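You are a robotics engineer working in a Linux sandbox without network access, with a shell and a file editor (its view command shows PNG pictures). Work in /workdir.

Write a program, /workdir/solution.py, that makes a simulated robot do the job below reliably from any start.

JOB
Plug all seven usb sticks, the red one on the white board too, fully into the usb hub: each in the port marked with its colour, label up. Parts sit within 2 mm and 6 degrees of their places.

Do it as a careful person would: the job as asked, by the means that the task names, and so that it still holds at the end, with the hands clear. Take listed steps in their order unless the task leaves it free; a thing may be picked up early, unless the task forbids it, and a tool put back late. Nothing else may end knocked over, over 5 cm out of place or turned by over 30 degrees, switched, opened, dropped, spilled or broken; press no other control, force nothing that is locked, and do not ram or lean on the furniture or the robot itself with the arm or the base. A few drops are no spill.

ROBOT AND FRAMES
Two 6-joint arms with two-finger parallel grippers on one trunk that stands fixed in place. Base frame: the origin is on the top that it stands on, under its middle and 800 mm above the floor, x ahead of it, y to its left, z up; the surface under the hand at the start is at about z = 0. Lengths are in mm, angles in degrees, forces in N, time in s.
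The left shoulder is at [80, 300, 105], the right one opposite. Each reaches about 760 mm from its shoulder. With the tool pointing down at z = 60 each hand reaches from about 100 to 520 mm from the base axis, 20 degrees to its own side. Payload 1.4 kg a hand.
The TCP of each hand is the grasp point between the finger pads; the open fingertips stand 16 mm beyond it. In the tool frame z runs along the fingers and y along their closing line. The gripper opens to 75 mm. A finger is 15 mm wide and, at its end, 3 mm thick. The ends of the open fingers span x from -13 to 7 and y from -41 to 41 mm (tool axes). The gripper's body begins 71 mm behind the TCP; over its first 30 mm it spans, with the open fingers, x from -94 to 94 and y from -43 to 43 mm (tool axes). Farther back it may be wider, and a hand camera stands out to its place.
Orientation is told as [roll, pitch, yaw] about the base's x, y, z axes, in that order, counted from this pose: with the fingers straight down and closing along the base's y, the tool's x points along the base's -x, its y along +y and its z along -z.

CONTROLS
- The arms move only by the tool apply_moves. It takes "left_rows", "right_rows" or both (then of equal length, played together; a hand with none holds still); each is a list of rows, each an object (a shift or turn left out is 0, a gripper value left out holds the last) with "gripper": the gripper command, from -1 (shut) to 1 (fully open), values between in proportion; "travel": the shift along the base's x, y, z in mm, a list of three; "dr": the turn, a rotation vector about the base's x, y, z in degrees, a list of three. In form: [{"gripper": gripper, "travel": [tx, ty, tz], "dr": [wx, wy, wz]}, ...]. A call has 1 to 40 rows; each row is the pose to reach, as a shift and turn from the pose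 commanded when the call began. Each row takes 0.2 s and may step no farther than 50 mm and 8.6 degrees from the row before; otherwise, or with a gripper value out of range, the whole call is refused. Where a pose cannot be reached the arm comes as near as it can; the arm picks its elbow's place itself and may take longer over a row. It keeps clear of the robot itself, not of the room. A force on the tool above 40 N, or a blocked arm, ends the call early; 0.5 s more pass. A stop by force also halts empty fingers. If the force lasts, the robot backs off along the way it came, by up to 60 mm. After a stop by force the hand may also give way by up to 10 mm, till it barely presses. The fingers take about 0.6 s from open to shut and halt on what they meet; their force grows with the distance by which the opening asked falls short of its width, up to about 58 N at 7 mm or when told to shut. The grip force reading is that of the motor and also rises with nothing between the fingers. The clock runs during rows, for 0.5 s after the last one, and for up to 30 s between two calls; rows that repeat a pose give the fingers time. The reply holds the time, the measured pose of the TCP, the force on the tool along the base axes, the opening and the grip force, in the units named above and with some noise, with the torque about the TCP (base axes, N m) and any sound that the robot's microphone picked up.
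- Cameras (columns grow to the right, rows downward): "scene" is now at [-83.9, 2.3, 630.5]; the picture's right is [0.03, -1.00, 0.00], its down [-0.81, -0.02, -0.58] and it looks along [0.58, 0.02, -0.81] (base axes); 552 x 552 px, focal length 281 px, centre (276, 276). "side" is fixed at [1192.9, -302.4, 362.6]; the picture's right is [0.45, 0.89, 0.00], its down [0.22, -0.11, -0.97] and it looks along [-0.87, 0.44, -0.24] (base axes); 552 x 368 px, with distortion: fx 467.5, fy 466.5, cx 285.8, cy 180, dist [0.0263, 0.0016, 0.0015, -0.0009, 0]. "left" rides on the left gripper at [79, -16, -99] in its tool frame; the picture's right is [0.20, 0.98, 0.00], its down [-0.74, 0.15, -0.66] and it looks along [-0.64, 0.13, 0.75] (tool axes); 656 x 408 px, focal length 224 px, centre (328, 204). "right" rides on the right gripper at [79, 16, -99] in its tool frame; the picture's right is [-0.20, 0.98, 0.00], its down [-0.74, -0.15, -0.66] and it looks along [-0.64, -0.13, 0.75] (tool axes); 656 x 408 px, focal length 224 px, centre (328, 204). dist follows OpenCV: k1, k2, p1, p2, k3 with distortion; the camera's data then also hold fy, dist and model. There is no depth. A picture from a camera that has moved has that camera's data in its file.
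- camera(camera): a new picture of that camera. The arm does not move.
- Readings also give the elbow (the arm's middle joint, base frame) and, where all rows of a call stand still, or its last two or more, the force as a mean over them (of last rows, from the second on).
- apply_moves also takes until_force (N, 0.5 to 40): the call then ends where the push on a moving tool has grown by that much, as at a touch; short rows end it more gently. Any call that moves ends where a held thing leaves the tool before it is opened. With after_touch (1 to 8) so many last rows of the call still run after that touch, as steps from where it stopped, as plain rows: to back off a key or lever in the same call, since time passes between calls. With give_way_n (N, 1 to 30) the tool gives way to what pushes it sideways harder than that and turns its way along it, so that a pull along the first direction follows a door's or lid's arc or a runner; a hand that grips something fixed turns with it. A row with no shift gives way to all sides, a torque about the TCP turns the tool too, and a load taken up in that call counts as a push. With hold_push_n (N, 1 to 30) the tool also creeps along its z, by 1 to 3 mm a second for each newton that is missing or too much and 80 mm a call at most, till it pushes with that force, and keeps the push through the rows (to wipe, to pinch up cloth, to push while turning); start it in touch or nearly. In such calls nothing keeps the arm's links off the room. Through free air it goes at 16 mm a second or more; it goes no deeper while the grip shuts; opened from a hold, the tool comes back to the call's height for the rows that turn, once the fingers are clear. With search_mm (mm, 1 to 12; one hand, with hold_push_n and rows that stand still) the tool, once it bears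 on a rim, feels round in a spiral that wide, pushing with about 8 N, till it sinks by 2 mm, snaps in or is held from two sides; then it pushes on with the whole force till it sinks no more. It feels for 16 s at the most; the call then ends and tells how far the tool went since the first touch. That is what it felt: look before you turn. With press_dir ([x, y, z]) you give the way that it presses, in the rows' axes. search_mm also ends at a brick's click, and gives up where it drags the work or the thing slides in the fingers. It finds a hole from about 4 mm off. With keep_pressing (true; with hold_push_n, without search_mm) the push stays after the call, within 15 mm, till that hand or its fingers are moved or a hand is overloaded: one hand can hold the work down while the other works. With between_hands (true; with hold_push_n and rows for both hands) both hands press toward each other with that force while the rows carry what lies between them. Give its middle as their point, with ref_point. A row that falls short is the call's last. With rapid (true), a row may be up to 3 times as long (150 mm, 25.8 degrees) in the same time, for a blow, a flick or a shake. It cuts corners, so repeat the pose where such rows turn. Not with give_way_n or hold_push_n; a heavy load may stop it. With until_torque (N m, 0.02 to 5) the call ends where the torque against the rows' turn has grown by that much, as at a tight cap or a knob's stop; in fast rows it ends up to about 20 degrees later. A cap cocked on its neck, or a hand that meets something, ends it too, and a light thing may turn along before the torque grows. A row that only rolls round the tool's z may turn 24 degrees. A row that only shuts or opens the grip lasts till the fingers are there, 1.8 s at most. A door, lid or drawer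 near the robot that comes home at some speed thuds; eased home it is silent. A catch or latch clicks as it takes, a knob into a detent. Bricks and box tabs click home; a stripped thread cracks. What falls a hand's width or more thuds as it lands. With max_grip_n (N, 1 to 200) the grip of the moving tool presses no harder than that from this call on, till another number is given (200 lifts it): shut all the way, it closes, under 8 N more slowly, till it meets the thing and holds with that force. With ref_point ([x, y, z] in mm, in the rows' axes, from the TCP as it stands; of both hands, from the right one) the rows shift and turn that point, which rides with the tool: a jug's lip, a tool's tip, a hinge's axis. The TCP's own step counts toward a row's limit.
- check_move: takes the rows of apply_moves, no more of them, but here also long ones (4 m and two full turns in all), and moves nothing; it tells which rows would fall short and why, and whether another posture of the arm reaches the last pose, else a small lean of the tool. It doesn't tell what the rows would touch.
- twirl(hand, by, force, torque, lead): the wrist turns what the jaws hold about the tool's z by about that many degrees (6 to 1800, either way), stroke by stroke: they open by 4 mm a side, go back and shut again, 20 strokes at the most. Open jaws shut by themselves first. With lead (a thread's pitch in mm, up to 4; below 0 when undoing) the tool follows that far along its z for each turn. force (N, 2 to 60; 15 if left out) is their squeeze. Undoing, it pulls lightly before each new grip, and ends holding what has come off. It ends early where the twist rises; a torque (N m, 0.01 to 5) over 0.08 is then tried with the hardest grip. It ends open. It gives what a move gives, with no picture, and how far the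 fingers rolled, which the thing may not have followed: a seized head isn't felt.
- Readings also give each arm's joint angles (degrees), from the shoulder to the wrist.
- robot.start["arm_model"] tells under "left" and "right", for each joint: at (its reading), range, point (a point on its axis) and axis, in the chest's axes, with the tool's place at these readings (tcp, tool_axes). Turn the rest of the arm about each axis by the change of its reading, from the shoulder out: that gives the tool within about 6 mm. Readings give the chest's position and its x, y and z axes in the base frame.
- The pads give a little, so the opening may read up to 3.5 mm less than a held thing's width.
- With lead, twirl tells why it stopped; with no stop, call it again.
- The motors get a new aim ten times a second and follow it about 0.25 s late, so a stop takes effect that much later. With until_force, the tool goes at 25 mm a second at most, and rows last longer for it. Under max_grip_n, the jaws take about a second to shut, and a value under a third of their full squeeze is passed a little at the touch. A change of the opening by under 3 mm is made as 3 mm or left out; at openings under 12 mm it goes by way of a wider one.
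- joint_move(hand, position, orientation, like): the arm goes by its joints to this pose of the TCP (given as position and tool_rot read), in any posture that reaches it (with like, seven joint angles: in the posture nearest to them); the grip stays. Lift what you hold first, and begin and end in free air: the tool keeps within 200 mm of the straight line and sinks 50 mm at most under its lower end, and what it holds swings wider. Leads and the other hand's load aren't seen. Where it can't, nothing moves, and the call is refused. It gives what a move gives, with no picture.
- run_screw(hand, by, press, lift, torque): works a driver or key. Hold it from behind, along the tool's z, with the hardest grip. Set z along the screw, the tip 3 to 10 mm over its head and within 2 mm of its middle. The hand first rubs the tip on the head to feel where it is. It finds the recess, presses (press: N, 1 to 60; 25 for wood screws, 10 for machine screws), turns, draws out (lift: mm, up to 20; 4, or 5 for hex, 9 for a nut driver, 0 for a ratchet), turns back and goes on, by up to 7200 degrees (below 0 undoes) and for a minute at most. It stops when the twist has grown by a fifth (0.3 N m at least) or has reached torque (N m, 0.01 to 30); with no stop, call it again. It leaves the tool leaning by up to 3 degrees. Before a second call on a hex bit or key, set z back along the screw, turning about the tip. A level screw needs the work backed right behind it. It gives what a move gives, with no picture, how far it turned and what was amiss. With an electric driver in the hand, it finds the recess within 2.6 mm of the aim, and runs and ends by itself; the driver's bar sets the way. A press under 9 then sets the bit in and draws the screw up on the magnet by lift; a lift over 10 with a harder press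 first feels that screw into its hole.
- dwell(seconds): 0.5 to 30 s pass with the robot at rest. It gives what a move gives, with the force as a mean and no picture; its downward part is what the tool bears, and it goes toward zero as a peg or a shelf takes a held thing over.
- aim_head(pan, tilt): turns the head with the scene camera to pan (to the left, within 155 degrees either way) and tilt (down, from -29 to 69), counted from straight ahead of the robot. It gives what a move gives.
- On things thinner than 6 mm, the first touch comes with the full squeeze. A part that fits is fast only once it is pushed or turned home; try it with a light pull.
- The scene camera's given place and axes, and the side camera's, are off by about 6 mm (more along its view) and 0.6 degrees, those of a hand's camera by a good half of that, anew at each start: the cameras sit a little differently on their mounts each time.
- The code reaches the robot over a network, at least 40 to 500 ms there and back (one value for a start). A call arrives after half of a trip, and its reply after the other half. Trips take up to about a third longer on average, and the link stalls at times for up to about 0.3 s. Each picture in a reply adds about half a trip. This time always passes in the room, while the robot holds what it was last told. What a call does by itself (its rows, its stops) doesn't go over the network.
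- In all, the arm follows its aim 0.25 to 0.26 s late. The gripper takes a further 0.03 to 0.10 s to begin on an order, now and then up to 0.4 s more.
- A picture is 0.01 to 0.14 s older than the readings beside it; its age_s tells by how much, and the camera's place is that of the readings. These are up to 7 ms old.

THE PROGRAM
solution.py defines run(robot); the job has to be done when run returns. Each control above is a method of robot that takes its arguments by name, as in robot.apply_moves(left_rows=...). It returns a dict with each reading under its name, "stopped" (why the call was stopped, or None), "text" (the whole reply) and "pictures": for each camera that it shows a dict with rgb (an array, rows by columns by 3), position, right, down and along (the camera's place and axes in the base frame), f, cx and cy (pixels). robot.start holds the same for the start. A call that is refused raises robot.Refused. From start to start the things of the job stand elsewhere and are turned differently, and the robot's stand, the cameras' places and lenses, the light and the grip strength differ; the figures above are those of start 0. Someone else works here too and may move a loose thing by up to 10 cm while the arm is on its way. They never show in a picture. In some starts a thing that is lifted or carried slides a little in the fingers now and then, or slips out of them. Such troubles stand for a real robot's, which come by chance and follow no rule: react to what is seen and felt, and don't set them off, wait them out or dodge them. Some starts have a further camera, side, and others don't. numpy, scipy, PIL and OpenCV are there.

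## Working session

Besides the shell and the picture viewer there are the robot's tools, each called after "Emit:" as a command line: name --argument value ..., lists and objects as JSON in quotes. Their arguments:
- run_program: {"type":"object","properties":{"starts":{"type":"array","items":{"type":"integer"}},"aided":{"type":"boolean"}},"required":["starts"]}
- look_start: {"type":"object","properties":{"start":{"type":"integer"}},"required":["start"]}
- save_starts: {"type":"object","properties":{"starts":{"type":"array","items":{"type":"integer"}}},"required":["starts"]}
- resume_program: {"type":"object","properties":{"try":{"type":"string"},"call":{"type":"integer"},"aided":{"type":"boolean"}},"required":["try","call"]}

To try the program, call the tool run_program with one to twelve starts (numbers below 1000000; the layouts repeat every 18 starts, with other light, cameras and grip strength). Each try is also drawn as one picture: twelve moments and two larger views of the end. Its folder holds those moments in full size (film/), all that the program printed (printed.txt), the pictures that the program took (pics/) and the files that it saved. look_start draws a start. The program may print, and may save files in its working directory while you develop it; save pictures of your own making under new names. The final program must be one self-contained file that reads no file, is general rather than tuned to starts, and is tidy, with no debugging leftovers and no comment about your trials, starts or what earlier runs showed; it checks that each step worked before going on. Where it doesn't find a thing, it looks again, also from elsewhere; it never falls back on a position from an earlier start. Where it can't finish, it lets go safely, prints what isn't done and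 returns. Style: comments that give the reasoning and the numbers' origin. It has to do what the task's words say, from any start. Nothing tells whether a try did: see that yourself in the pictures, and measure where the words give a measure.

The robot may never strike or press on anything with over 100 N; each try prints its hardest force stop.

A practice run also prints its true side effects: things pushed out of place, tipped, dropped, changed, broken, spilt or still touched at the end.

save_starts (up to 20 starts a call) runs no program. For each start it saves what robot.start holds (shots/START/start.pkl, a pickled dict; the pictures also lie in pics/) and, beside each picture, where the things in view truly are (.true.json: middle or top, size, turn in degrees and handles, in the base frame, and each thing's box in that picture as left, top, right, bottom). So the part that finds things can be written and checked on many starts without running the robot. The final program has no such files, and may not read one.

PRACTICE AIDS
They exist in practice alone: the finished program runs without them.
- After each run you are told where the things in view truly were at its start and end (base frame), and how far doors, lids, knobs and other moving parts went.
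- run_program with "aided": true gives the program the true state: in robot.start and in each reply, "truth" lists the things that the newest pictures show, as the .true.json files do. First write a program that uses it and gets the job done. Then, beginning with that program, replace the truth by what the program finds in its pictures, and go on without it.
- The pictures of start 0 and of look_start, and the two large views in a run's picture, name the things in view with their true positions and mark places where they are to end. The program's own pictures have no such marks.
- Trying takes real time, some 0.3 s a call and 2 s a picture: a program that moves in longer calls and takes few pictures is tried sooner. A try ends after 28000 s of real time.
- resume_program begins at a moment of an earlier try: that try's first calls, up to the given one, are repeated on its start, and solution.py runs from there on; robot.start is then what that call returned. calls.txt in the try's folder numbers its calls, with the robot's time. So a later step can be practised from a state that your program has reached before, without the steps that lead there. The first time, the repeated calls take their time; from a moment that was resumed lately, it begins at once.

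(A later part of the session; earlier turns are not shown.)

Emit:
run_program --starts '[400,401,402,403,404,405,406,407,408,409,410,411]'

```text
start 400: the program ran to its end; ended at 783 s after 481 calls; force stops 0; side effects: none; picture: runs/033_start400/film.png
truly, at the start (base frame, mm): usb stick middle [635.0, 259.0, 17.0], turned -85.0 degrees; usb stick middle [436.0, -41.0, 4.0], turned -140.0 degrees; usb stick middle [356.0, -204.0, 4.0], turned -158.0 degrees; usb stick middle [318.0, -125.0, 4.0], turned -158.0 degrees; usb stick middle [291.0, -269.0, 4.0], turned 178.0 degrees; usb stick middle [206.0, -278.0, 4.0], turned -165.0 degrees; usb stick middle [432.0, -312.0, 4.0], turned -100.0 degrees; crimp pin middle [354.0, 194.0, 3.0], turned -59.0 degrees; red test lead middle [345.0, 394.0, 3.0]; camera target plate middle [495.0, 169.0, 14.0], turned -87.0 degrees; bench scale middle [375.0, -500.0, 9.0], turned -90.0 degrees; white plastic board middle [622.0, 314.0, 6.0], turned -86.0 degrees; dowel pin middle [366.0, -61.0, 29.0], turned -90.0 degrees; dowel pin middle [314.0, -61.0, 29.0], turned -90.0 degrees; copier copy key middle [540.0, -510.0, 46.0], slid to -0.0 (shut 0.0, open 2.0); pin stand middle [340.0, -35.0, 9.0], turned -90.0 degrees
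truly, at the end (base frame, mm): usb stick middle [193.0, 168.0, 23.0], turned -179.0 degrees; usb stick middle [193.0, 122.0, 23.0], turned 180.0 degrees; usb stick middle [193.0, 76.0, 23.0], turned -179.0 degrees; usb stick middle [193.0, 30.0, 23.0], turned -180.0 degrees; usb stick middle [193.0, -16.0, 23.0], turned -180.0 degrees; usb stick middle [193.0, -62.0, 23.0], turned 180.0 degrees; usb stick middle [193.0, -108.0, 23.0], turned -180.0 degrees; red test lead middle [345.0, 394.0, 3.0]; bench scale middle [375.0, -500.0, 9.0], turned -90.0 degrees; bench scale tare button middle [289.0, -555.0, 19.0], slid to -0.0 (shut 0.0, open 2.0); copier power key middle [540.0, -466.0, 46.0], slid to -0.0 (shut 0.0, open 2.0); copier copy key middle [540.0, -510.0, 46.0], slid to -0.0 (shut 0.0, open 2.0); crimp pin middle [354.0, 194.0, 3.0], turned -59.0 degrees; stick copier middle [580.0, -530.0, 23.0], turned -90.0 degrees; camera target plate middle [495.0, 169.0, 14.0], turned -87.0 degrees; white plastic board middle [622.0, 314.0, 6.0], turned -86.0 degrees
truly, parts that move: copier copy key slides from 0 (shut) to 2 (open) mm: -0 at the start, -0 to -0 on the way, -0 at the end; copier check key slides from 0 (shut) to 2 (open) mm: -0 at the start, -0 to -0 on the way, -0 at the end; copier power key slides from 0 (shut) to 2 (open) mm: -0 at the start, -0 to -0 on the way, -0 at the end; copier erase key slides from 0 (shut) to 2 (open) mm: -0 at the start, -0 to -0 on the way, -0 at the end; bench scale tare button slides from 0 (shut) to 2 (open) mm: -0 at the start, -0 to -0 on the way, -0 at the end; pendant power key slides from 0 (shut) to 2 (open) mm: -0 at the start, -0 to -0 on the way, -0 at the end; pendant reverse key slides from 0 (shut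) to 2 (open) mm: -0 at the start, -0 to -0 on the way, -0 at the end; pendant minus key slides from 0 (shut) to 2 (open) mm: -0 at the start, -0 to -0 on the way, -0 at the end
All seven sticks are plugged in.

start 401: the program ran to its end; ended at 999 s after 548 calls; force stops 0; side effects: none; picture: runs/033_start401/film.png
truly, at the start (base frame, mm): usb stick middle [605.0, 336.0, 17.0], turned -93.0 degrees; usb stick middle [329.0, 208.0, 4.0], turned -76.0 degrees; usb stick middle [84.0, -63.0, 4.0], turned 130.0 degrees; usb stick middle [406.0, -80.0, 4.0], turned -85.0 degrees; usb stick middle [435.0, 145.0, 4.0], turned 175.0 degrees; usb stick middle [119.0, -163.0, 4.0], turned -54.0 degrees; usb stick middle [336.0, -198.0, 4.0], turned 142.0 degrees; camera target plate middle [453.0, 268.0, 14.0], turned -95.0 degrees; crimp pin middle [354.0, 294.0, 3.0], turned -59.0 degrees; bench scale middle [375.0, -400.0, 9.0], turned -90.0 degrees; copier power key middle [540.0, -366.0, 46.0], slid to -0.0 (shut 0.0, open 2.0); copier copy key middle [540.0, -410.0, 46.0], slid to -0.0 (shut 0.0, open 2.0); bench scale tare button middle [289.0, -455.0, 19.0], slid to -0.0 (shut 0.0, open 2.0); copier check key middle [540.0, -450.0, 46.0], slid to -0.0 (shut 0.0, open 2.0); dowel pin middle [366.0, 91.0, 29.0], turned -90.0 degrees; red test lead middle [345.0, 494.0, 3.0]
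truly, at the end (base frame, mm): usb stick middle [193.0, 268.0, 23.0], turned -179.0 degrees; usb stick middle [193.0, 222.0, 23.0], turned 180.0 degrees; usb stick middle [193.0, 176.0, 23.0], turned 180.0 degrees; usb stick middle [193.0, 130.0, 23.0], turned 180.0 degrees; usb stick middle [193.0, 84.0, 23.0], turned 180.0 degrees; usb stick middle [193.0, 38.0, 23.0], turned 180.0 degrees; usb stick middle [193.0, -8.0, 23.0], turned 180.0 degrees; bench scale tare button middle [289.0, -455.0, 19.0], slid to -0.0 (shut 0.0, open 2.0); bench scale middle [375.0, -400.0, 9.0], turned -90.0 degrees; crimp pin middle [354.0, 294.0, 3.0], turned -59.0 degrees; red test lead middle [345.0, 494.0, 3.0]; camera target plate middle [453.0, 268.0, 14.0], turned -95.0 degrees; steel parts dish middle [340.0, -590.0, 21.0], turned -90.0 degrees; copier copy key middle [540.0, -410.0, 46.0], slid to -0.0 (shut 0.0, open 2.0); copier check key middle [540.0, -450.0, 46.0], slid to -0.0 (shut 0.0, open 2.0); copier power key middle [540.0, -366.0, 46.0], slid to -0.0 (shut 0.0, open 2.0)
truly, parts that move: copier power key slides from 0 (shut) to 2 (open) mm: -0 at the start, -0 to -0 on the way, -0 at the end; copier copy key slides from 0 (shut) to 2 (open) mm: -0 at the start, -0 to -0 on the way, -0 at the end; bench scale tare button slides from 0 (shut) to 2 (open) mm: -0 at the start, -0 to -0 on the way, -0 at the end; copier check key slides from 0 (shut) to 2 (open) mm: -0 at the start, -0 to -0 on the way, -0 at the end; copier erase key slides from 0 (shut) to 2 (open) mm: -0 at the start, -0 to -0 on the way, -0 at the end; pendant reverse key slides from 0 (shut) to 2 (open) mm: -0 at the start, -0 to -0 on the way, -0 at the end; pendant stop key slides from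 0 (shut) to 2 (open) mm: -0 at the start, -0 to -0 on the way, -0 at the end; pendant minus key slides from 0 (shut) to 2 (open) mm: -0 at the start, -0 to -0 on the way, -0 at the end
All seven sticks are plugged in.

start 402: the program ran to its end; ended at 728 s after 465 calls; force stops 0; side effects: none; picture: runs/033_start402/film.png
truly, at the start (base frame, mm): usb stick middle [625.0, 352.0, 17.0], turned -79.0 degrees; usb stick middle [390.0, -28.0, 4.0], turned 44.0 degrees; usb stick middle [98.0, -105.0, 4.0], turned 90.0 degrees; usb stick middle [330.0, -122.0, 4.0], turned -122.0 degrees; usb stick middle [417.0, -168.0, 4.0], turned -158.0 degrees; usb stick middle [347.0, -207.0, 4.0], turned 107.0 degrees; usb stick middle [168.0, -11.0, 4.0], turned 115.0 degrees; crimp pin middle [354.0, 294.0, 3.0], turned -59.0 degrees; camera target plate middle [494.0, 250.0, 14.0], turned -81.0 degrees; bench scale middle [375.0, -400.0, 9.0], turned -90.0 degrees; copier power key middle [540.0, -366.0, 46.0], slid to -0.0 (shut 0.0, open 2.0); bench scale tare button middle [289.0, -455.0, 19.0], slid to -0.0 (shut 0.0, open 2.0); dowel pin middle [366.0, 91.0, 29.0], turned -90.0 degrees; red test lead middle [345.0, 494.0, 3.0]; dowel pin middle [314.0, 91.0, 29.0], turned -90.0 degrees; stick copier middle [580.0, -430.0, 23.0], turned -90.0 degrees
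truly, at the end (base frame, mm): usb stick middle [193.0, 268.0, 23.0], turned -179.0 degrees; usb stick middle [193.0, 222.0, 23.0], turned 180.0 degrees; usb stick middle [193.0, 176.0, 23.0], turned -180.0 degrees; usb stick middle [193.0, 130.0, 23.0], turned -179.0 degrees; usb stick middle [193.0, 84.0, 23.0], turned -180.0 degrees; usb stick middle [193.0, 37.0, 23.0], turned -179.0 degrees; usb stick middle [193.0, -8.0, 23.0], turned 180.0 degrees; bench scale middle [375.0, -400.0, 9.0], turned -90.0 degrees; bench scale tare button middle [289.0, -455.0, 19.0], slid to -0.0 (shut 0.0, open 2.0); red test lead middle [345.0, 494.0, 3.0]; copier copy key middle [540.0, -410.0, 46.0], slid to -0.0 (shut 0.0, open 2.0); copier check key middle [540.0, -450.0, 46.0], slid to -0.0 (shut 0.0, open 2.0); copier power key middle [540.0, -366.0, 46.0], slid to -0.0 (shut 0.0, open 2.0); copier erase key middle [540.0, -490.0, 46.0], slid to -0.0 (shut 0.0, open 2.0); steel parts dish middle [340.0, -590.0, 21.0], turned -90.0 degrees; stick copier middle [580.0, -430.0, 23.0], turned -90.0 degrees
truly, parts that move: copier power key slides from 0 (shut) to 2 (open) mm: -0 at the start, -0 to -0 on the way, -0 at the end; bench scale tare button slides from 0 (shut) to 2 (open) mm: -0 at the start, -0 to -0 on the way, -0 at the end; copier copy key slides from 0 (shut) to 2 (open) mm: -0 at the start, -0 to -0 on the way, -0 at the end; copier check key slides from 0 (shut) to 2 (open) mm: -0 at the start, -0 to -0 on the way, -0 at the end; copier erase key slides from 0 (shut) to 2 (open) mm: -0 at the start, -0 to -0 on the way, -0 at the end; pendant reverse key slides from 0 (shut) to 2 (open) mm: -0 at the start, -0 to -0 on the way, -0 at the end; pendant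 minus key slides from 0 (shut) to 2 (open) mm: -0 at the start, -0 to -0 on the way, -0 at the end
All seven sticks are plugged in.

start 403: the program ran to its end; ended at 825 s after 548 calls; force stops 0; side effects: none; picture: runs/033_start403/film.png
truly, at the start (base frame, mm): usb stick middle [657.0, 352.0, 17.0], turned -88.0 degrees; usb stick middle [429.0, -154.0, 4.0], turned 151.0 degrees; usb stick middle [436.0, -249.0, 4.0], turned -97.0 degrees; usb stick middle [140.0, -51.0, 4.0], turned 167.0 degrees; usb stick middle [282.0, -271.0, 4.0], turned -78.0 degrees; usb stick middle [404.0, -35.0, 4.0], turned -20.0 degrees; usb stick middle [378.0, 167.0, 4.0], turned -105.0 degrees; crimp pin middle [404.0, 294.0, 3.0], turned -59.0 degrees; bench scale middle [425.0, -400.0, 9.0], turned -90.0 degrees; camera target plate middle [512.0, 271.0, 14.0], turned -90.0 degrees; bench scale tare button middle [339.0, -455.0, 19.0], slid to -0.0 (shut 0.0, open 2.0); copier power key middle [590.0, -366.0, 46.0], slid to -0.0 (shut 0.0, open 2.0); dowel pin middle [416.0, 91.0, 29.0], turned -90.0 degrees; dowel pin middle [364.0, 91.0, 29.0], turned -90.0 degrees; red test lead middle [395.0, 494.0, 3.0]; copier copy key middle [590.0, -410.0, 46.0], slid to -0.0 (shut 0.0, open 2.0)
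truly, at the end (base frame, mm): usb stick middle [243.0, 268.0, 23.0], turned -179.0 degrees; usb stick middle [243.0, 222.0, 23.0], turned 180.0 degrees; usb stick middle [243.0, 176.0, 23.0], turned -180.0 degrees; usb stick middle [243.0, 130.0, 23.0], turned -180.0 degrees; usb stick middle [243.0, 84.0, 23.0], turned -180.0 degrees; usb stick middle [243.0, 38.0, 23.0], turned -180.0 degrees; usb stick middle [243.0, -8.0, 23.0], turned -180.0 degrees; bench scale tare button middle [339.0, -455.0, 19.0], slid to -0.0 (shut 0.0, open 2.0); bench scale middle [425.0, -400.0, 9.0], turned -90.0 degrees; red test lead middle [395.0, 494.0, 3.0]; crimp pin middle [404.0, 294.0, 3.0], turned -59.0 degrees; steel parts dish middle [390.0, -590.0, 21.0], turned -90.0 degrees; camera target plate middle [512.0, 271.0, 14.0], turned -90.0 degrees; copier copy key middle [590.0, -410.0, 46.0], slid to -0.0 (shut 0.0, open 2.0); copier check key middle [590.0, -450.0, 46.0], slid to -0.0 (shut 0.0, open 2.0); copier power key middle [590.0, -366.0, 46.0], slid to -0.0 (shut 0.0, open 2.0)
truly, parts that move: bench scale tare button slides from 0 (shut) to 2 (open) mm: -0 at the start, -0 to -0 on the way, -0 at the end; copier power key slides from 0 (shut) to 2 (open) mm: -0 at the start, -0 to -0 on the way, -0 at the end; copier copy key slides from 0 (shut) to 2 (open) mm: -0 at the start, -0 to -0 on the way, -0 at the end; copier check key slides from 0 (shut) to 2 (open) mm: -0 at the start, -0 to -0 on the way, -0 at the end; copier erase key slides from 0 (shut) to 2 (open) mm: -0 at the start, -0 to -0 on the way, -0 at the end; pendant reverse key slides from 0 (shut) to 2 (open) mm: -0 at the start, -0 to -0 on the way, -0 at the end; pendant stop key slides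 from 0 (shut) to 2 (open) mm: -0 at the start, -0 to -0 on the way, -0 at the end; pendant minus key slides from 0 (shut) to 2 (open) mm: -0 at the start, -0 to -0 on the way, -0 at the end
All seven sticks are plugged in.

start 404: the program ran to its end; ended at 1005 s after 601 calls; force stops 0; side effects: none; picture: runs/033_start404/film.png
truly, at the start (base frame, mm): usb stick middle [605.0, 352.0, 17.0], turned -87.0 degrees; usb stick middle [343.0, -131.0, 4.0], turned -83.0 degrees; usb stick middle [185.0, -241.0, 4.0], turned 65.0 degrees; usb stick middle [330.0, -242.0, 4.0], turned 158.0 degrees; usb stick middle [413.0, -107.0, 4.0], turned 57.0 degrees; usb stick middle [228.0, -154.0, 4.0], turned -128.0 degrees; usb stick middle [427.0, -36.0, 4.0], turned -17.0 degrees; crimp pin middle [354.0, 294.0, 3.0], turned -59.0 degrees; camera target plate middle [462.0, 267.0, 14.0], turned -89.0 degrees; bench scale middle [375.0, -400.0, 9.0], turned -90.0 degrees; copier power key middle [540.0, -366.0, 46.0], slid to -0.0 (shut 0.0, open 2.0); copier copy key middle [540.0, -410.0, 46.0], slid to -0.0 (shut 0.0, open 2.0); bench scale tare button middle [289.0, -455.0, 19.0], slid to -0.0 (shut 0.0, open 2.0); dowel pin middle [366.0, 91.0, 29.0], turned -90.0 degrees; red test lead middle [345.0, 494.0, 3.0]; dowel pin middle [314.0, 91.0, 29.0], turned -90.0 degrees
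truly, at the end (base frame, mm): usb stick middle [193.0, 268.0, 23.0], turned -179.0 degrees; usb stick middle [193.0, 222.0, 23.0], turned 180.0 degrees; usb stick middle [193.0, 176.0, 23.0], turned -180.0 degrees; usb stick middle [193.0, 130.0, 23.0], turned -180.0 degrees; usb stick middle [193.0, 84.0, 23.0], turned 180.0 degrees; usb stick middle [193.0, 38.0, 23.0], turned -180.0 degrees; usb stick middle [193.0, -8.0, 23.0], turned 180.0 degrees; bench scale middle [375.0, -400.0, 9.0], turned -90.0 degrees; bench scale tare button middle [289.0, -455.0, 19.0], slid to -0.0 (shut 0.0, open 2.0); red test lead middle [345.0, 494.0, 3.0]; crimp pin middle [354.0, 294.0, 3.0], turned -59.0 degrees; camera target plate middle [462.0, 267.0, 14.0], turned -89.0 degrees; copier copy key middle [540.0, -410.0, 46.0], slid to -0.0 (shut 0.0, open 2.0); copier check key middle [540.0, -450.0, 46.0], slid to -0.0 (shut 0.0, open 2.0); copier power key middle [540.0, -366.0, 46.0], slid to -0.0 (shut 0.0, open 2.0); steel parts dish middle [340.0, -590.0, 21.0], turned -90.0 degrees
truly, parts that move: copier power key slides from 0 (shut) to 2 (open) mm: -0 at the start, -0 to -0 on the way, -0 at the end; copier copy key slides from 0 (shut) to 2 (open) mm: -0 at the start, -0 to -0 on the way, -0 at the end; bench scale tare button slides from 0 (shut) to 2 (open) mm: -0 at the start, -0 to -0 on the way, -0 at the end; copier erase key slides from 0 (shut) to 2 (open) mm: -0 at the start, -0 to -0 on the way, -0 at the end; copier check key slides from 0 (shut) to 2 (open) mm: -0 at the start, -0 to -0 on the way, -0 at the end; pendant reverse key slides from 0 (shut) to 2 (open) mm: -0 at the start, -0 to -0 on the way, -0 at the end; pendant minus key slides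 from 0 (shut) to 2 (open) mm: -0 at the start, -0 to -0 on the way, -0 at the end; pendant stop key slides from 0 (shut) to 2 (open) mm: -0 at the start, -0 to -0 on the way, -0 at the end
All seven sticks are plugged in.

start 405: the program ran to its end; ended at 924 s after 485 calls; force stops 0; side effects: none; picture: runs/033_start405/film.png
truly, at the start (base frame, mm): usb stick middle [671.0, 261.0, 17.0], turned -92.0 degrees; usb stick middle [374.0, -325.0, 4.0], turned -139.0 degrees; usb stick middle [475.0, -131.0, 4.0], turned -93.0 degrees; usb stick middle [154.0, -137.0, 4.0], turned -42.0 degrees; usb stick middle [347.0, -150.0, 4.0], turned -113.0 degrees; usb stick middle [405.0, -203.0, 4.0], turned 105.0 degrees; usb stick middle [166.0, -224.0, 4.0], turned 47.0 degrees; crimp pin middle [404.0, 194.0, 3.0], turned -59.0 degrees; red test lead middle [395.0, 394.0, 3.0]; camera target plate middle [522.0, 190.0, 14.0], turned -94.0 degrees; bench scale middle [425.0, -500.0, 9.0], turned -90.0 degrees; dowel pin middle [416.0, -61.0, 29.0], turned -90.0 degrees; dowel pin middle [364.0, -61.0, 29.0], turned -90.0 degrees; copier power key middle [590.0, -466.0, 46.0], slid to -0.0 (shut 0.0, open 2.0); pin stand middle [390.0, -35.0, 9.0], turned -90.0 degrees; bench scale tare button middle [339.0, -555.0, 19.0], slid to -0.0 (shut 0.0, open 2.0)
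truly, at the end (base frame, mm): usb stick middle [243.0, 168.0, 23.0], turned -180.0 degrees; usb stick middle [243.0, 122.0, 23.0], turned 180.0 degrees; usb stick middle [243.0, 76.0, 23.0], turned -179.0 degrees; usb stick middle [243.0, 30.0, 23.0], turned -179.0 degrees; usb stick middle [243.0, -16.0, 23.0], turned -180.0 degrees; usb stick middle [243.0, -62.0, 23.0], turned -179.0 degrees; usb stick middle [243.0, -108.0, 23.0], turned 180.0 degrees; red test lead middle [395.0, 394.0, 3.0]; bench scale middle [425.0, -500.0, 9.0], turned -90.0 degrees; bench scale tare button middle [339.0, -555.0, 19.0], slid to -0.0 (shut 0.0, open 2.0); copier power key middle [590.0, -466.0, 46.0], slid to -0.0 (shut 0.0, open 2.0); crimp pin middle [404.0, 194.0, 3.0], turned -59.0 degrees; copier copy key middle [590.0, -510.0, 46.0], slid to -0.0 (shut 0.0, open 2.0); copier check key middle [590.0, -550.0, 46.0], slid to -0.0 (shut 0.0, open 2.0); camera target plate middle [522.0, 190.0, 14.0], turned -94.0 degrees; steel parts dish middle [390.0, -690.0, 21.0], turned -90.0 degrees
truly, parts that move: copier power key slides from 0 (shut) to 2 (open) mm: -0 at the start, -0 to -0 on the way, -0 at the end; bench scale tare button slides from 0 (shut) to 2 (open) mm: -0 at the start, -0 to -0 on the way, -0 at the end; copier copy key slides from 0 (shut) to 2 (open) mm: -0 at the start, -0 to -0 on the way, -0 at the end; copier check key slides from 0 (shut) to 2 (open) mm: -0 at the start, -0 to -0 on the way, -0 at the end; copier erase key slides from 0 (shut) to 2 (open) mm: -0 at the start, -0 to -0 on the way, -0 at the end; pendant reverse key slides from 0 (shut) to 2 (open) mm: -0 at the start, -0 to -0 on the way, -0 at the end; pendant minus key slides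 from 0 (shut) to 2 (open) mm: -0 at the start, -0 to -0 on the way, -0 at the end; pendant stop key slides from 0 (shut) to 2 (open) mm: -0 at the start, -0 to -0 on the way, -0 at the end
All seven sticks are plugged in.

start 406: the program ran to its end; ended at 950 s after 518 calls; force stops 0; side effects: none; picture: runs/033_start406/film.png
truly, at the start (base frame, mm): usb stick middle [684.0, 312.0, 17.0], turned -88.0 degrees; usb stick middle [192.0, -146.0, 4.0], turned 175.0 degrees; usb stick middle [454.0, -291.0, 4.0], turned 15.0 degrees; usb stick middle [394.0, 185.0, 4.0], turned 138.0 degrees; usb stick middle [473.0, -217.0, 4.0], turned -130.0 degrees; usb stick middle [403.0, -159.0, 4.0], turned 38.0 degrees; usb stick middle [492.0, -99.0, 4.0], turned 130.0 degrees; crimp pin middle [404.0, 244.0, 3.0], turned -59.0 degrees; camera target plate middle [539.0, 230.0, 14.0], turned -90.0 degrees; red test lead middle [395.0, 444.0, 3.0]; bench scale middle [425.0, -450.0, 9.0], turned -90.0 degrees; copier power key middle [590.0, -416.0, 46.0], slid to -0.0 (shut 0.0, open 2.0); bench scale tare button middle [339.0, -505.0, 19.0], slid to -0.0 (shut 0.0, open 2.0); copier copy key middle [590.0, -460.0, 46.0], slid to -0.0 (shut 0.0, open 2.0); dowel pin middle [416.0, 41.0, 29.0], turned -90.0 degrees; dowel pin middle [364.0, 41.0, 29.0], turned -90.0 degrees
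truly, at the end (base frame, mm): usb stick middle [243.0, 218.0, 23.0], turned -180.0 degrees; usb stick middle [243.0, 172.0, 23.0], turned 180.0 degrees; usb stick middle [243.0, 126.0, 23.0], turned 180.0 degrees; usb stick middle [243.0, 80.0, 23.0], turned -180.0 degrees; usb stick middle [243.0, 34.0, 23.0], turned -180.0 degrees; usb stick middle [243.0, -12.0, 23.0], turned -180.0 degrees; usb stick middle [243.0, -58.0, 23.0], turned -180.0 degrees; red test lead middle [395.0, 444.0, 3.0]; bench scale middle [425.0, -450.0, 9.0], turned -90.0 degrees; bench scale tare button middle [339.0, -505.0, 19.0], slid to -0.0 (shut 0.0, open 2.0); copier power key middle [590.0, -416.0, 46.0], slid to -0.0 (shut 0.0, open 2.0); copier copy key middle [590.0, -460.0, 46.0], slid to -0.0 (shut 0.0, open 2.0); steel parts dish middle [390.0, -640.0, 21.0], turned -90.0 degrees; copier check key middle [590.0, -500.0, 46.0], slid to -0.0 (shut 0.0, open 2.0); camera target plate middle [539.0, 230.0, 14.0], turned -90.0 degrees; copier erase key middle [590.0, -540.0, 46.0], slid to -0.0 (shut 0.0, open 2.0)
truly, parts that move: copier power key slides from 0 (shut) to 2 (open) mm: -0 at the start, -0 to -0 on the way, -0 at the end; bench scale tare button slides from 0 (shut) to 2 (open) mm: -0 at the start, -0 to -0 on the way, -0 at the end; copier copy key slides from 0 (shut) to 2 (open) mm: -0 at the start, -0 to -0 on the way, -0 at the end; copier check key slides from 0 (shut) to 2 (open) mm: -0 at the start, -0 to -0 on the way, -0 at the end; copier erase key slides from 0 (shut) to 2 (open) mm: -0 at the start, -0 to -0 on the way, -0 at the end; pendant reverse key slides from 0 (shut) to 2 (open) mm: -0 at the start, -0 to -0 on the way, -0 at the end;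 pendant minus key slides from 0 (shut) to 2 (open) mm: -0 at the start, -0 to -0 on the way, -0 at the end; pendant stop key slides from 0 (shut) to 2 (open) mm: -0 at the start, -0 to -0 on the way, -0 at the end
All seven sticks are plugged in.

start 407: the program ran to its end; ended at 906 s after 592 calls; force stops 0; side effects: none; picture: runs/033_start407/film.png
truly, at the start (base frame, mm): usb stick middle [569.0, 303.0, 17.0], turned -81.0 degrees; usb stick middle [265.0, -77.0, 4.0], turned 22.0 degrees; usb stick middle [185.0, -237.0, 4.0], turned 66.0 degrees; usb stick middle [370.0, -109.0, 4.0], turned 85.0 degrees; usb stick middle [278.0, 125.0, 4.0], turned 9.0 degrees; usb stick middle [380.0, -308.0, 4.0], turned -14.0 degrees; usb stick middle [102.0, -119.0, 4.0], turned -144.0 degrees; camera target plate middle [436.0, 204.0, 14.0], turned -83.0 degrees; white plastic board middle [553.0, 358.0, 6.0], turned -82.0 degrees; bench scale middle [325.0, -450.0, 9.0], turned -90.0 degrees; copier copy key middle [490.0, -460.0, 46.0], slid to -0.0 (shut 0.0, open 2.0); red test lead middle [295.0, 444.0, 3.0]; copier check key middle [490.0, -500.0, 46.0], slid to -0.0 (shut 0.0, open 2.0); pendant reverse key middle [540.0, 117.0, 26.0], slid to -0.0 (shut 0.0, open 2.0); stick copier middle [530.0, -480.0, 23.0], turned -90.0 degrees; pendant power key middle [542.0, 93.0, 26.0], slid to -0.0 (shut 0.0, open 2.0)
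truly, at the end (base frame, mm): usb stick middle [143.0, 217.0, 23.0], turned -177.0 degrees; usb stick middle [143.0, 172.0, 23.0], turned -180.0 degrees; usb stick middle [143.0, 126.0, 23.0], turned 180.0 degrees; usb stick middle [143.0, 80.0, 23.0], turned -180.0 degrees; usb stick middle [143.0, 34.0, 23.0], turned -180.0 degrees; usb stick middle [143.0, -12.0, 23.0], turned 180.0 degrees; usb stick middle [143.0, -58.0, 23.0], turned -179.0 degrees; bench scale middle [325.0, -450.0, 9.0], turned -90.0 degrees; copier power key middle [490.0, -416.0, 46.0], slid to -0.0 (shut 0.0, open 2.0); red test lead middle [295.0, 444.0, 3.0]; copier copy key middle [490.0, -460.0, 46.0], slid to -0.0 (shut 0.0, open 2.0); copier check key middle [490.0, -500.0, 46.0], slid to -0.0 (shut 0.0, open 2.0); bench scale tare button middle [239.0, -505.0, 19.0], slid to -0.0 (shut 0.0, open 2.0); stick copier middle [530.0, -480.0, 23.0], turned -90.0 degrees; crimp pin middle [304.0, 244.0, 3.0], turned -59.0 degrees; white plastic board middle [553.0, 358.0, 6.0], turned -82.0 degrees
truly, parts that move: copier copy key slides from 0 (shut) to 2 (open) mm: -0 at the start, -0 to -0 on the way, -0 at the end; copier check key slides from 0 (shut) to 2 (open) mm: -0 at the start, -0 to -0 on the way, -0 at the end; pendant reverse key slides from 0 (shut) to 2 (open) mm: -0 at the start, -0 to -0 on the way, -0 at the end; pendant power key slides from 0 (shut) to 2 (open) mm: -0 at the start, -0 to -0 on the way, -0 at the end; copier power key slides from 0 (shut) to 2 (open) mm: -0 at the start, -0 to -0 on the way, -0 at the end; copier erase key slides from 0 (shut) to 2 (open) mm: -0 at the start, -0 to -0 on the way, -0 at the end; bench scale tare button slides from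 0 (shut) to 2 (open) mm: -0 at the start, -0 to -0 on the way, -0 at the end; pendant minus key slides from 0 (shut) to 2 (open) mm: -0 at the start, -0 to -0 on the way, -0 at the end
All seven sticks are plugged in.

start 408: the program ran to its end; ended at 855 s after 455 calls; force stops 0; side effects: none; picture: runs/033_start408/film.png
truly, at the start (base frame, mm): usb stick middle [594.0, 366.0, 17.0], turned -92.0 degrees; usb stick middle [429.0, -169.0, 4.0], turned -102.0 degrees; usb stick middle [346.0, -155.0, 4.0], turned 94.0 degrees; usb stick middle [119.0, -18.0, 4.0], turned -3.0 degrees; usb stick middle [283.0, -319.0, 4.0], turned 163.0 degrees; usb stick middle [221.0, -242.0, 4.0], turned -63.0 degrees; usb stick middle [349.0, -242.0, 4.0], turned 93.0 degrees; camera target plate middle [444.0, 294.0, 14.0], turned -94.0 degrees; crimp pin middle [354.0, 244.0, 3.0], turned -59.0 degrees; bench scale middle [375.0, -450.0, 9.0], turned -90.0 degrees; red test lead middle [345.0, 444.0, 3.0]; copier power key middle [540.0, -416.0, 46.0], slid to -0.0 (shut 0.0, open 2.0); white plastic board middle [589.0, 422.0, 6.0], turned -93.0 degrees; bench scale tare button middle [289.0, -505.0, 19.0], slid to -0.0 (shut 0.0, open 2.0); copier check key middle [540.0, -500.0, 46.0], slid to -0.0 (shut 0.0, open 2.0); dowel pin middle [366.0, 41.0, 29.0], turned -90.0 degrees
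truly, at the end (base frame, mm): usb stick middle [193.0, 218.0, 23.0], turned -180.0 degrees; usb stick middle [193.0, 172.0, 23.0], turned 180.0 degrees; usb stick middle [193.0, 126.0, 23.0], turned 180.0 degrees; usb stick middle [193.0, 80.0, 23.0], turned -180.0 degrees; usb stick middle [193.0, 34.0, 23.0], turned 180.0 degrees; usb stick middle [193.0, -12.0, 23.0], turned 180.0 degrees; usb stick middle [193.0, -58.0, 23.0], turned 180.0 degrees; bench scale middle [375.0, -450.0, 9.0], turned -90.0 degrees; red test lead middle [345.0, 444.0, 3.0]; bench scale tare button middle [289.0, -505.0, 19.0], slid to -0.0 (shut 0.0, open 2.0); camera target plate middle [444.0, 294.0, 14.0], turned -94.0 degrees; copier power key middle [540.0, -416.0, 46.0], slid to -0.0 (shut 0.0, open 2.0); copier copy key middle [540.0, -460.0, 46.0], slid to -0.0 (shut 0.0, open 2.0); crimp pin middle [354.0, 244.0, 3.0], turned -59.0 degrees; copier check key middle [540.0, -500.0, 46.0], slid to -0.0 (shut 0.0, open 2.0); copier erase key middle [540.0, -540.0, 46.0], slid to -0.0 (shut 0.0, open 2.0)
truly, parts that move: copier power key slides from 0 (shut) to 2 (open) mm: -0 at the start, -0 to -0 on the way, -0 at the end; bench scale tare button slides from 0 (shut) to 2 (open) mm: -0 at the start, -0 to -0 on the way, -0 at the end; copier check key slides from 0 (shut) to 2 (open) mm: -0 at the start, -0 to -0 on the way, -0 at the end; copier copy key slides from 0 (shut) to 2 (open) mm: -0 at the start, -0 to -0 on the way, -0 at the end; copier erase key slides from 0 (shut) to 2 (open) mm: -0 at the start, -0 to -0 on the way, -0 at the end; pendant reverse key slides from 0 (shut) to 2 (open) mm: -0 at the start, -0 to -0 on the way, -0 at the end; pendant power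 key slides from 0 (shut) to 2 (open) mm: -0 at the start, -0 to -0 on the way, -0 at the end; pendant minus key slides from 0 (shut) to 2 (open) mm: -0 at the start, -0 to -0 on the way, -0 at the end
All seven sticks are plugged in.

start 409: the program ran to its end; ended at 831 s after 586 calls; force stops 0; side effects: none; picture: runs/033_start409/film.png
truly, at the start (base frame, mm): usb stick middle [550.0, 373.0, 17.0], turned -86.0 degrees; usb stick middle [338.0, 163.0, 4.0], turned -177.0 degrees; usb stick middle [380.0, -285.0, 4.0], turned 152.0 degrees; usb stick middle [336.0, -161.0, 4.0], turned -124.0 degrees; usb stick middle [102.0, -62.0, 4.0], turned 90.0 degrees; usb stick middle [309.0, -80.0, 4.0], turned 68.0 degrees; usb stick middle [71.0, -163.0, 4.0], turned 158.0 degrees; camera target plate middle [408.0, 287.0, 14.0], turned -88.0 degrees; copier copy key middle [490.0, -460.0, 46.0], slid to -0.0 (shut 0.0, open 2.0); bench scale middle [325.0, -450.0, 9.0], turned -90.0 degrees; red test lead middle [295.0, 444.0, 3.0]; white plastic board middle [539.0, 429.0, 6.0], turned -87.0 degrees; copier check key middle [490.0, -500.0, 46.0], slid to -0.0 (shut 0.0, open 2.0); pendant reverse key middle [540.0, 117.0, 26.0], slid to -0.0 (shut 0.0, open 2.0); stick copier middle [530.0, -480.0, 23.0], turned -90.0 degrees; pendant power key middle [542.0, 93.0, 26.0], slid to -0.0 (shut 0.0, open 2.0)
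truly, at the end (base frame, mm): usb stick middle [143.0, 217.0, 23.0], turned -179.0 degrees; usb stick middle [143.0, 172.0, 23.0], turned 180.0 degrees; usb stick middle [143.0, 126.0, 23.0], turned -179.0 degrees; usb stick middle [143.0, 79.0, 23.0], turned -179.0 degrees; usb stick middle [143.0, 34.0, 23.0], turned 180.0 degrees; usb stick middle [143.0, -12.0, 23.0], turned -180.0 degrees; usb stick middle [143.0, -58.0, 23.0], turned 180.0 degrees; copier power key middle [490.0, -416.0, 46.0], slid to -0.0 (shut 0.0, open 2.0); bench scale middle [325.0, -450.0, 9.0], turned -90.0 degrees; copier copy key middle [490.0, -460.0, 46.0], slid to -0.0 (shut 0.0, open 2.0); red test lead middle [295.0, 444.0, 3.0]; copier check key middle [490.0, -500.0, 46.0], slid to -0.0 (shut 0.0, open 2.0); camera target plate middle [408.0, 287.0, 14.0], turned -88.0 degrees; stick copier middle [530.0, -480.0, 23.0], turned -90.0 degrees; bench scale tare button middle [239.0, -505.0, 19.0], slid to -0.0 (shut 0.0, open 2.0); white plastic board middle [539.0, 429.0, 6.0], turned -87.0 degrees
truly, parts that move: copier copy key slides from 0 (shut) to 2 (open) mm: -0 at the start, -0 to -0 on the way, -0 at the end; copier check key slides from 0 (shut) to 2 (open) mm: -0 at the start, -0 to -0 on the way, -0 at the end; pendant reverse key slides from 0 (shut) to 2 (open) mm: -0 at the start, -0 to -0 on the way, -0 at the end; pendant power key slides from 0 (shut) to 2 (open) mm: -0 at the start, -0 to -0 on the way, -0 at the end; copier power key slides from 0 (shut) to 2 (open) mm: -0 at the start, -0 to -0 on the way, -0 at the end; copier erase key slides from 0 (shut) to 2 (open) mm: -0 at the start, -0 to -0 on the way, -0 at the end; bench scale tare button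 slides from 0 (shut) to 2 (open) mm: -0 at the start, -0 to -0 on the way, -0 at the end; pendant minus key slides from 0 (shut) to 2 (open) mm: -0 at the start, -0 to -0 on the way, -0 at the end
All seven sticks are plugged in.

start 410: the program ran to its end; ended at 1145 s after 703 calls; force stops 0; side effects: none; picture: runs/033_start410/film.png
truly, at the start (base frame, mm): usb stick middle [647.0, 389.0, 17.0], turned -91.0 degrees; usb stick middle [181.0, -177.0, 4.0], turned 43.0 degrees; usb stick middle [433.0, -155.0, 4.0], turned -98.0 degrees; usb stick middle [171.0, -86.0, 4.0], turned 70.0 degrees; usb stick middle [386.0, 258.0, 4.0], turned 25.0 degrees; usb stick middle [430.0, -12.0, 4.0], turned -19.0 degrees; usb stick middle [322.0, -92.0, 4.0], turned -123.0 degrees; bench scale middle [375.0, -350.0, 9.0], turned -90.0 degrees; crimp pin middle [354.0, 344.0, 3.0], turned -59.0 degrees; camera target plate middle [498.0, 316.0, 14.0], turned -93.0 degrees; copier power key middle [540.0, -316.0, 46.0], slid to -0.0 (shut 0.0, open 2.0); copier copy key middle [540.0, -360.0, 46.0], slid to -0.0 (shut 0.0, open 2.0); dowel pin middle [366.0, 141.0, 29.0], turned -90.0 degrees; bench scale tare button middle [289.0, -405.0, 19.0], slid to -0.0 (shut 0.0, open 2.0); copier check key middle [540.0, -400.0, 46.0], slid to -0.0 (shut 0.0, open 2.0); dowel pin middle [314.0, 141.0, 29.0], turned -90.0 degrees
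truly, at the end (base frame, mm): usb stick middle [193.0, 319.0, 23.0], turned 177.0 degrees; usb stick middle [193.0, 272.0, 23.0], turned -180.0 degrees; usb stick middle [193.0, 226.0, 23.0], turned 180.0 degrees; usb stick middle [193.0, 180.0, 23.0], turned -180.0 degrees; usb stick middle [193.0, 134.0, 23.0], turned 180.0 degrees; usb stick middle [193.0, 88.0, 23.0], turned -180.0 degrees; usb stick middle [193.0, 41.0, 23.0], turned -179.0 degrees; bench scale middle [375.0, -350.0, 9.0], turned -90.0 degrees; bench scale tare button middle [289.0, -405.0, 19.0], slid to -0.0 (shut 0.0, open 2.0); crimp pin middle [354.0, 344.0, 3.0], turned -59.0 degrees; copier check key middle [540.0, -400.0, 46.0], slid to -0.0 (shut 0.0, open 2.0); red test lead middle [345.0, 544.0, 3.0]; copier erase key middle [540.0, -440.0, 46.0], slid to -0.0 (shut 0.0, open 2.0); copier copy key middle [540.0, -360.0, 46.0], slid to -0.0 (shut 0.0, open 2.0); steel parts dish middle [340.0, -540.0, 21.0], turned -90.0 degrees; copier power key middle [540.0, -316.0, 46.0], slid to -0.0 (shut 0.0, open 2.0)
truly, parts that move: copier power key slides from 0 (shut) to 2 (open) mm: -0 at the start, -0 to -0 on the way, -0 at the end; copier copy key slides from 0 (shut) to 2 (open) mm: -0 at the start, -0 to -0 on the way, -0 at the end; bench scale tare button slides from 0 (shut) to 2 (open) mm: -0 at the start, -0 to -0 on the way, -0 at the end; copier check key slides from 0 (shut) to 2 (open) mm: -0 at the start, -0 to -0 on the way, -0 at the end; copier erase key slides from 0 (shut) to 2 (open) mm: -0 at the start, -0 to -0 on the way, -0 at the end; pendant reverse key slides from 0 (shut) to 2 (open) mm: -0 at the start, -0 to -0 on the way, -0 at the end; pendant minus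 key slides from 0 (shut) to 2 (open) mm: -0 at the start, -0 to -0 on the way, -0 at the end; pendant run key slides from 0 (shut) to 2 (open) mm: -0 at the start, -0 to -0 on the way, -0 at the end
All seven sticks are plugged in.

start 411: the program ran to its end; ended at 867 s after 527 calls; force stops 0; side effects: none; picture: runs/033_start411/film.png
truly, at the start (base frame, mm): usb stick middle [649.0, 385.0, 17.0], turned -93.0 degrees; usb stick middle [351.0, -196.0, 4.0], turned -89.0 degrees; usb stick middle [120.0, 28.0, 4.0], turned 91.0 degrees; usb stick middle [417.0, -30.0, 4.0], turned 178.0 degrees; usb stick middle [176.0, -165.0, 4.0], turned -55.0 degrees; usb stick middle [478.0, -50.0, 4.0], turned 82.0 degrees; usb stick middle [412.0, -174.0, 4.0], turned -177.0 degrees; crimp pin middle [404.0, 294.0, 3.0], turned -59.0 degrees; camera target plate middle [497.0, 318.0, 14.0], turned -95.0 degrees; bench scale middle [425.0, -400.0, 9.0], turned -90.0 degrees; bench scale tare button middle [339.0, -455.0, 19.0], slid to -0.0 (shut 0.0, open 2.0); copier power key middle [590.0, -366.0, 46.0], slid to -0.0 (shut 0.0, open 2.0); dowel pin middle [416.0, 91.0, 29.0], turned -90.0 degrees; dowel pin middle [364.0, 91.0, 29.0], turned -90.0 degrees; red test lead middle [395.0, 494.0, 3.0]; copier copy key middle [590.0, -410.0, 46.0], slid to -0.0 (shut 0.0, open 2.0)
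truly, at the end (base frame, mm): usb stick middle [243.0, 268.0, 23.0], turned -179.0 degrees; usb stick middle [243.0, 222.0, 23.0], turned 180.0 degrees; usb stick middle [243.0, 176.0, 23.0], turned -180.0 degrees; usb stick middle [243.0, 130.0, 23.0], turned -180.0 degrees; usb stick middle [243.0, 84.0, 23.0], turned -179.0 degrees; usb stick middle [243.0, 38.0, 23.0], turned 179.0 degrees; usb stick middle [243.0, -8.0, 23.0], turned -180.0 degrees; bench scale tare button middle [339.0, -455.0, 19.0], slid to -0.0 (shut 0.0, open 2.0); bench scale middle [425.0, -400.0, 9.0], turned -90.0 degrees; red test lead middle [395.0, 494.0, 3.0]; camera target plate middle [497.0, 318.0, 14.0], turned -95.0 degrees; steel parts dish middle [390.0, -590.0, 21.0], turned -90.0 degrees; copier copy key middle [590.0, -410.0, 46.0], slid to -0.0 (shut 0.0, open 2.0); copier check key middle [590.0, -450.0, 46.0], slid to -0.0 (shut 0.0, open 2.0); copier power key middle [590.0, -366.0, 46.0], slid to -0.0 (shut 0.0, open 2.0); copier erase key middle [590.0, -490.0, 46.0], slid to -0.0 (shut 0.0, open 2.0)
truly, parts that move: bench scale tare button slides from 0 (shut) to 2 (open) mm: -0 at the start, -0 to -0 on the way, -0 at the end; copier power key slides from 0 (shut) to 2 (open) mm: -0 at the start, -0 to -0 on the way, -0 at the end; copier copy key slides from 0 (shut) to 2 (open) mm: -0 at the start, -0 to -0 on the way, -0 at the end; copier check key slides from 0 (shut) to 2 (open) mm: -0 at the start, -0 to -0 on the way, -0 at the end; copier erase key slides from 0 (shut) to 2 (open) mm: -0 at the start, -0 to -0 on the way, -0 at the end; pendant reverse key slides from 0 (shut) to 2 (open) mm: -0 at the start, -0 to -0 on the way, -0 at the end; pendant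 stop key slides from 0 (shut) to 2 (open) mm: -0 at the start, -0 to -0 on the way, -0 at the end; pendant minus key slides from 0 (shut) to 2 (open) mm: -0 at the start, -0 to -0 on the way, -0 at the end
All seven sticks are plugged in.
```

```bash
cd /workdir && md5sum solution.py dev/final_a.py && ls runs | grep '^033' && for d in runs/033_start*; do echo "== $d $(wc -l < $d/calls.txt)"; grep -i -c -E 'left the tool|thud|slid|drop' $d/calls.txt; cat $d/printed.txt | tail -5; done
```

```text
75d6ed3e12213ba27526e5d5daa063e9  solution.py
75d6ed3e12213ba27526e5d5daa063e9  dev/final_a.py
033_start400
033_start401
033_start402
033_start403
033_start404
033_start405
033_start406
033_start407
033_start408
033_start409
033_start410
033_start411
== runs/033_start400 481
0
All seven sticks are plugged in.
== runs/033_start401 548
0
All seven sticks are plugged in.
== runs/033_start402 465
0
All seven sticks are plugged in.
== runs/033_start403 548
0
All seven sticks are plugged in.
== runs/033_start404 601
0
All seven sticks are plugged in.
== runs/033_start405 485
0
All seven sticks are plugged in.
== runs/033_start406 518
0
All seven sticks are plugged in.
== runs/033_start407 592
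0
All seven sticks are plugged in.
== runs/033_start408 455
0
All seven sticks are plugged in.
== runs/033_start409 586
0
All seven sticks are plugged in.
== runs/033_start410 703
0
All seven sticks are plugged in.
== runs/033_start411 527
0
All seven sticks are plugged in.
```

```bash
cd /workdir && ls runs/033_start410 runs/033_start410/film && head -20 runs/033_start410/calls.txt
```

```text
runs/033_start410:
calls.txt
film
film.png
pics
printed.txt
solution.py

runs/033_start410/film:
00_0s.png
01_41s.png
02_70s.png
03_117s.png
04_169s.png
05_277s.png
06_354s.png
07_494s.png
08_681s.png
09_887s.png
10_984s.png
11_1145s.png
1 0.2 s camera
2 1.3 s check_move
3 1.6 s check_move
4 7.4 s apply_moves
5 7.7 s camera
6 11.3 s check_move
7 11.6 s check_move
8 17.9 s apply_moves
9 18.2 s camera
10 19.3 s check_move
11 19.6 s check_move
12 27.0 s apply_moves
13 27.2 s camera
14 28.2 s check_move
15 28.5 s check_move
16 33.9 s apply_moves
17 34.1 s camera
18 35.2 s check_move
19 35.5 s check_move
20 40.9 s apply_moves
```

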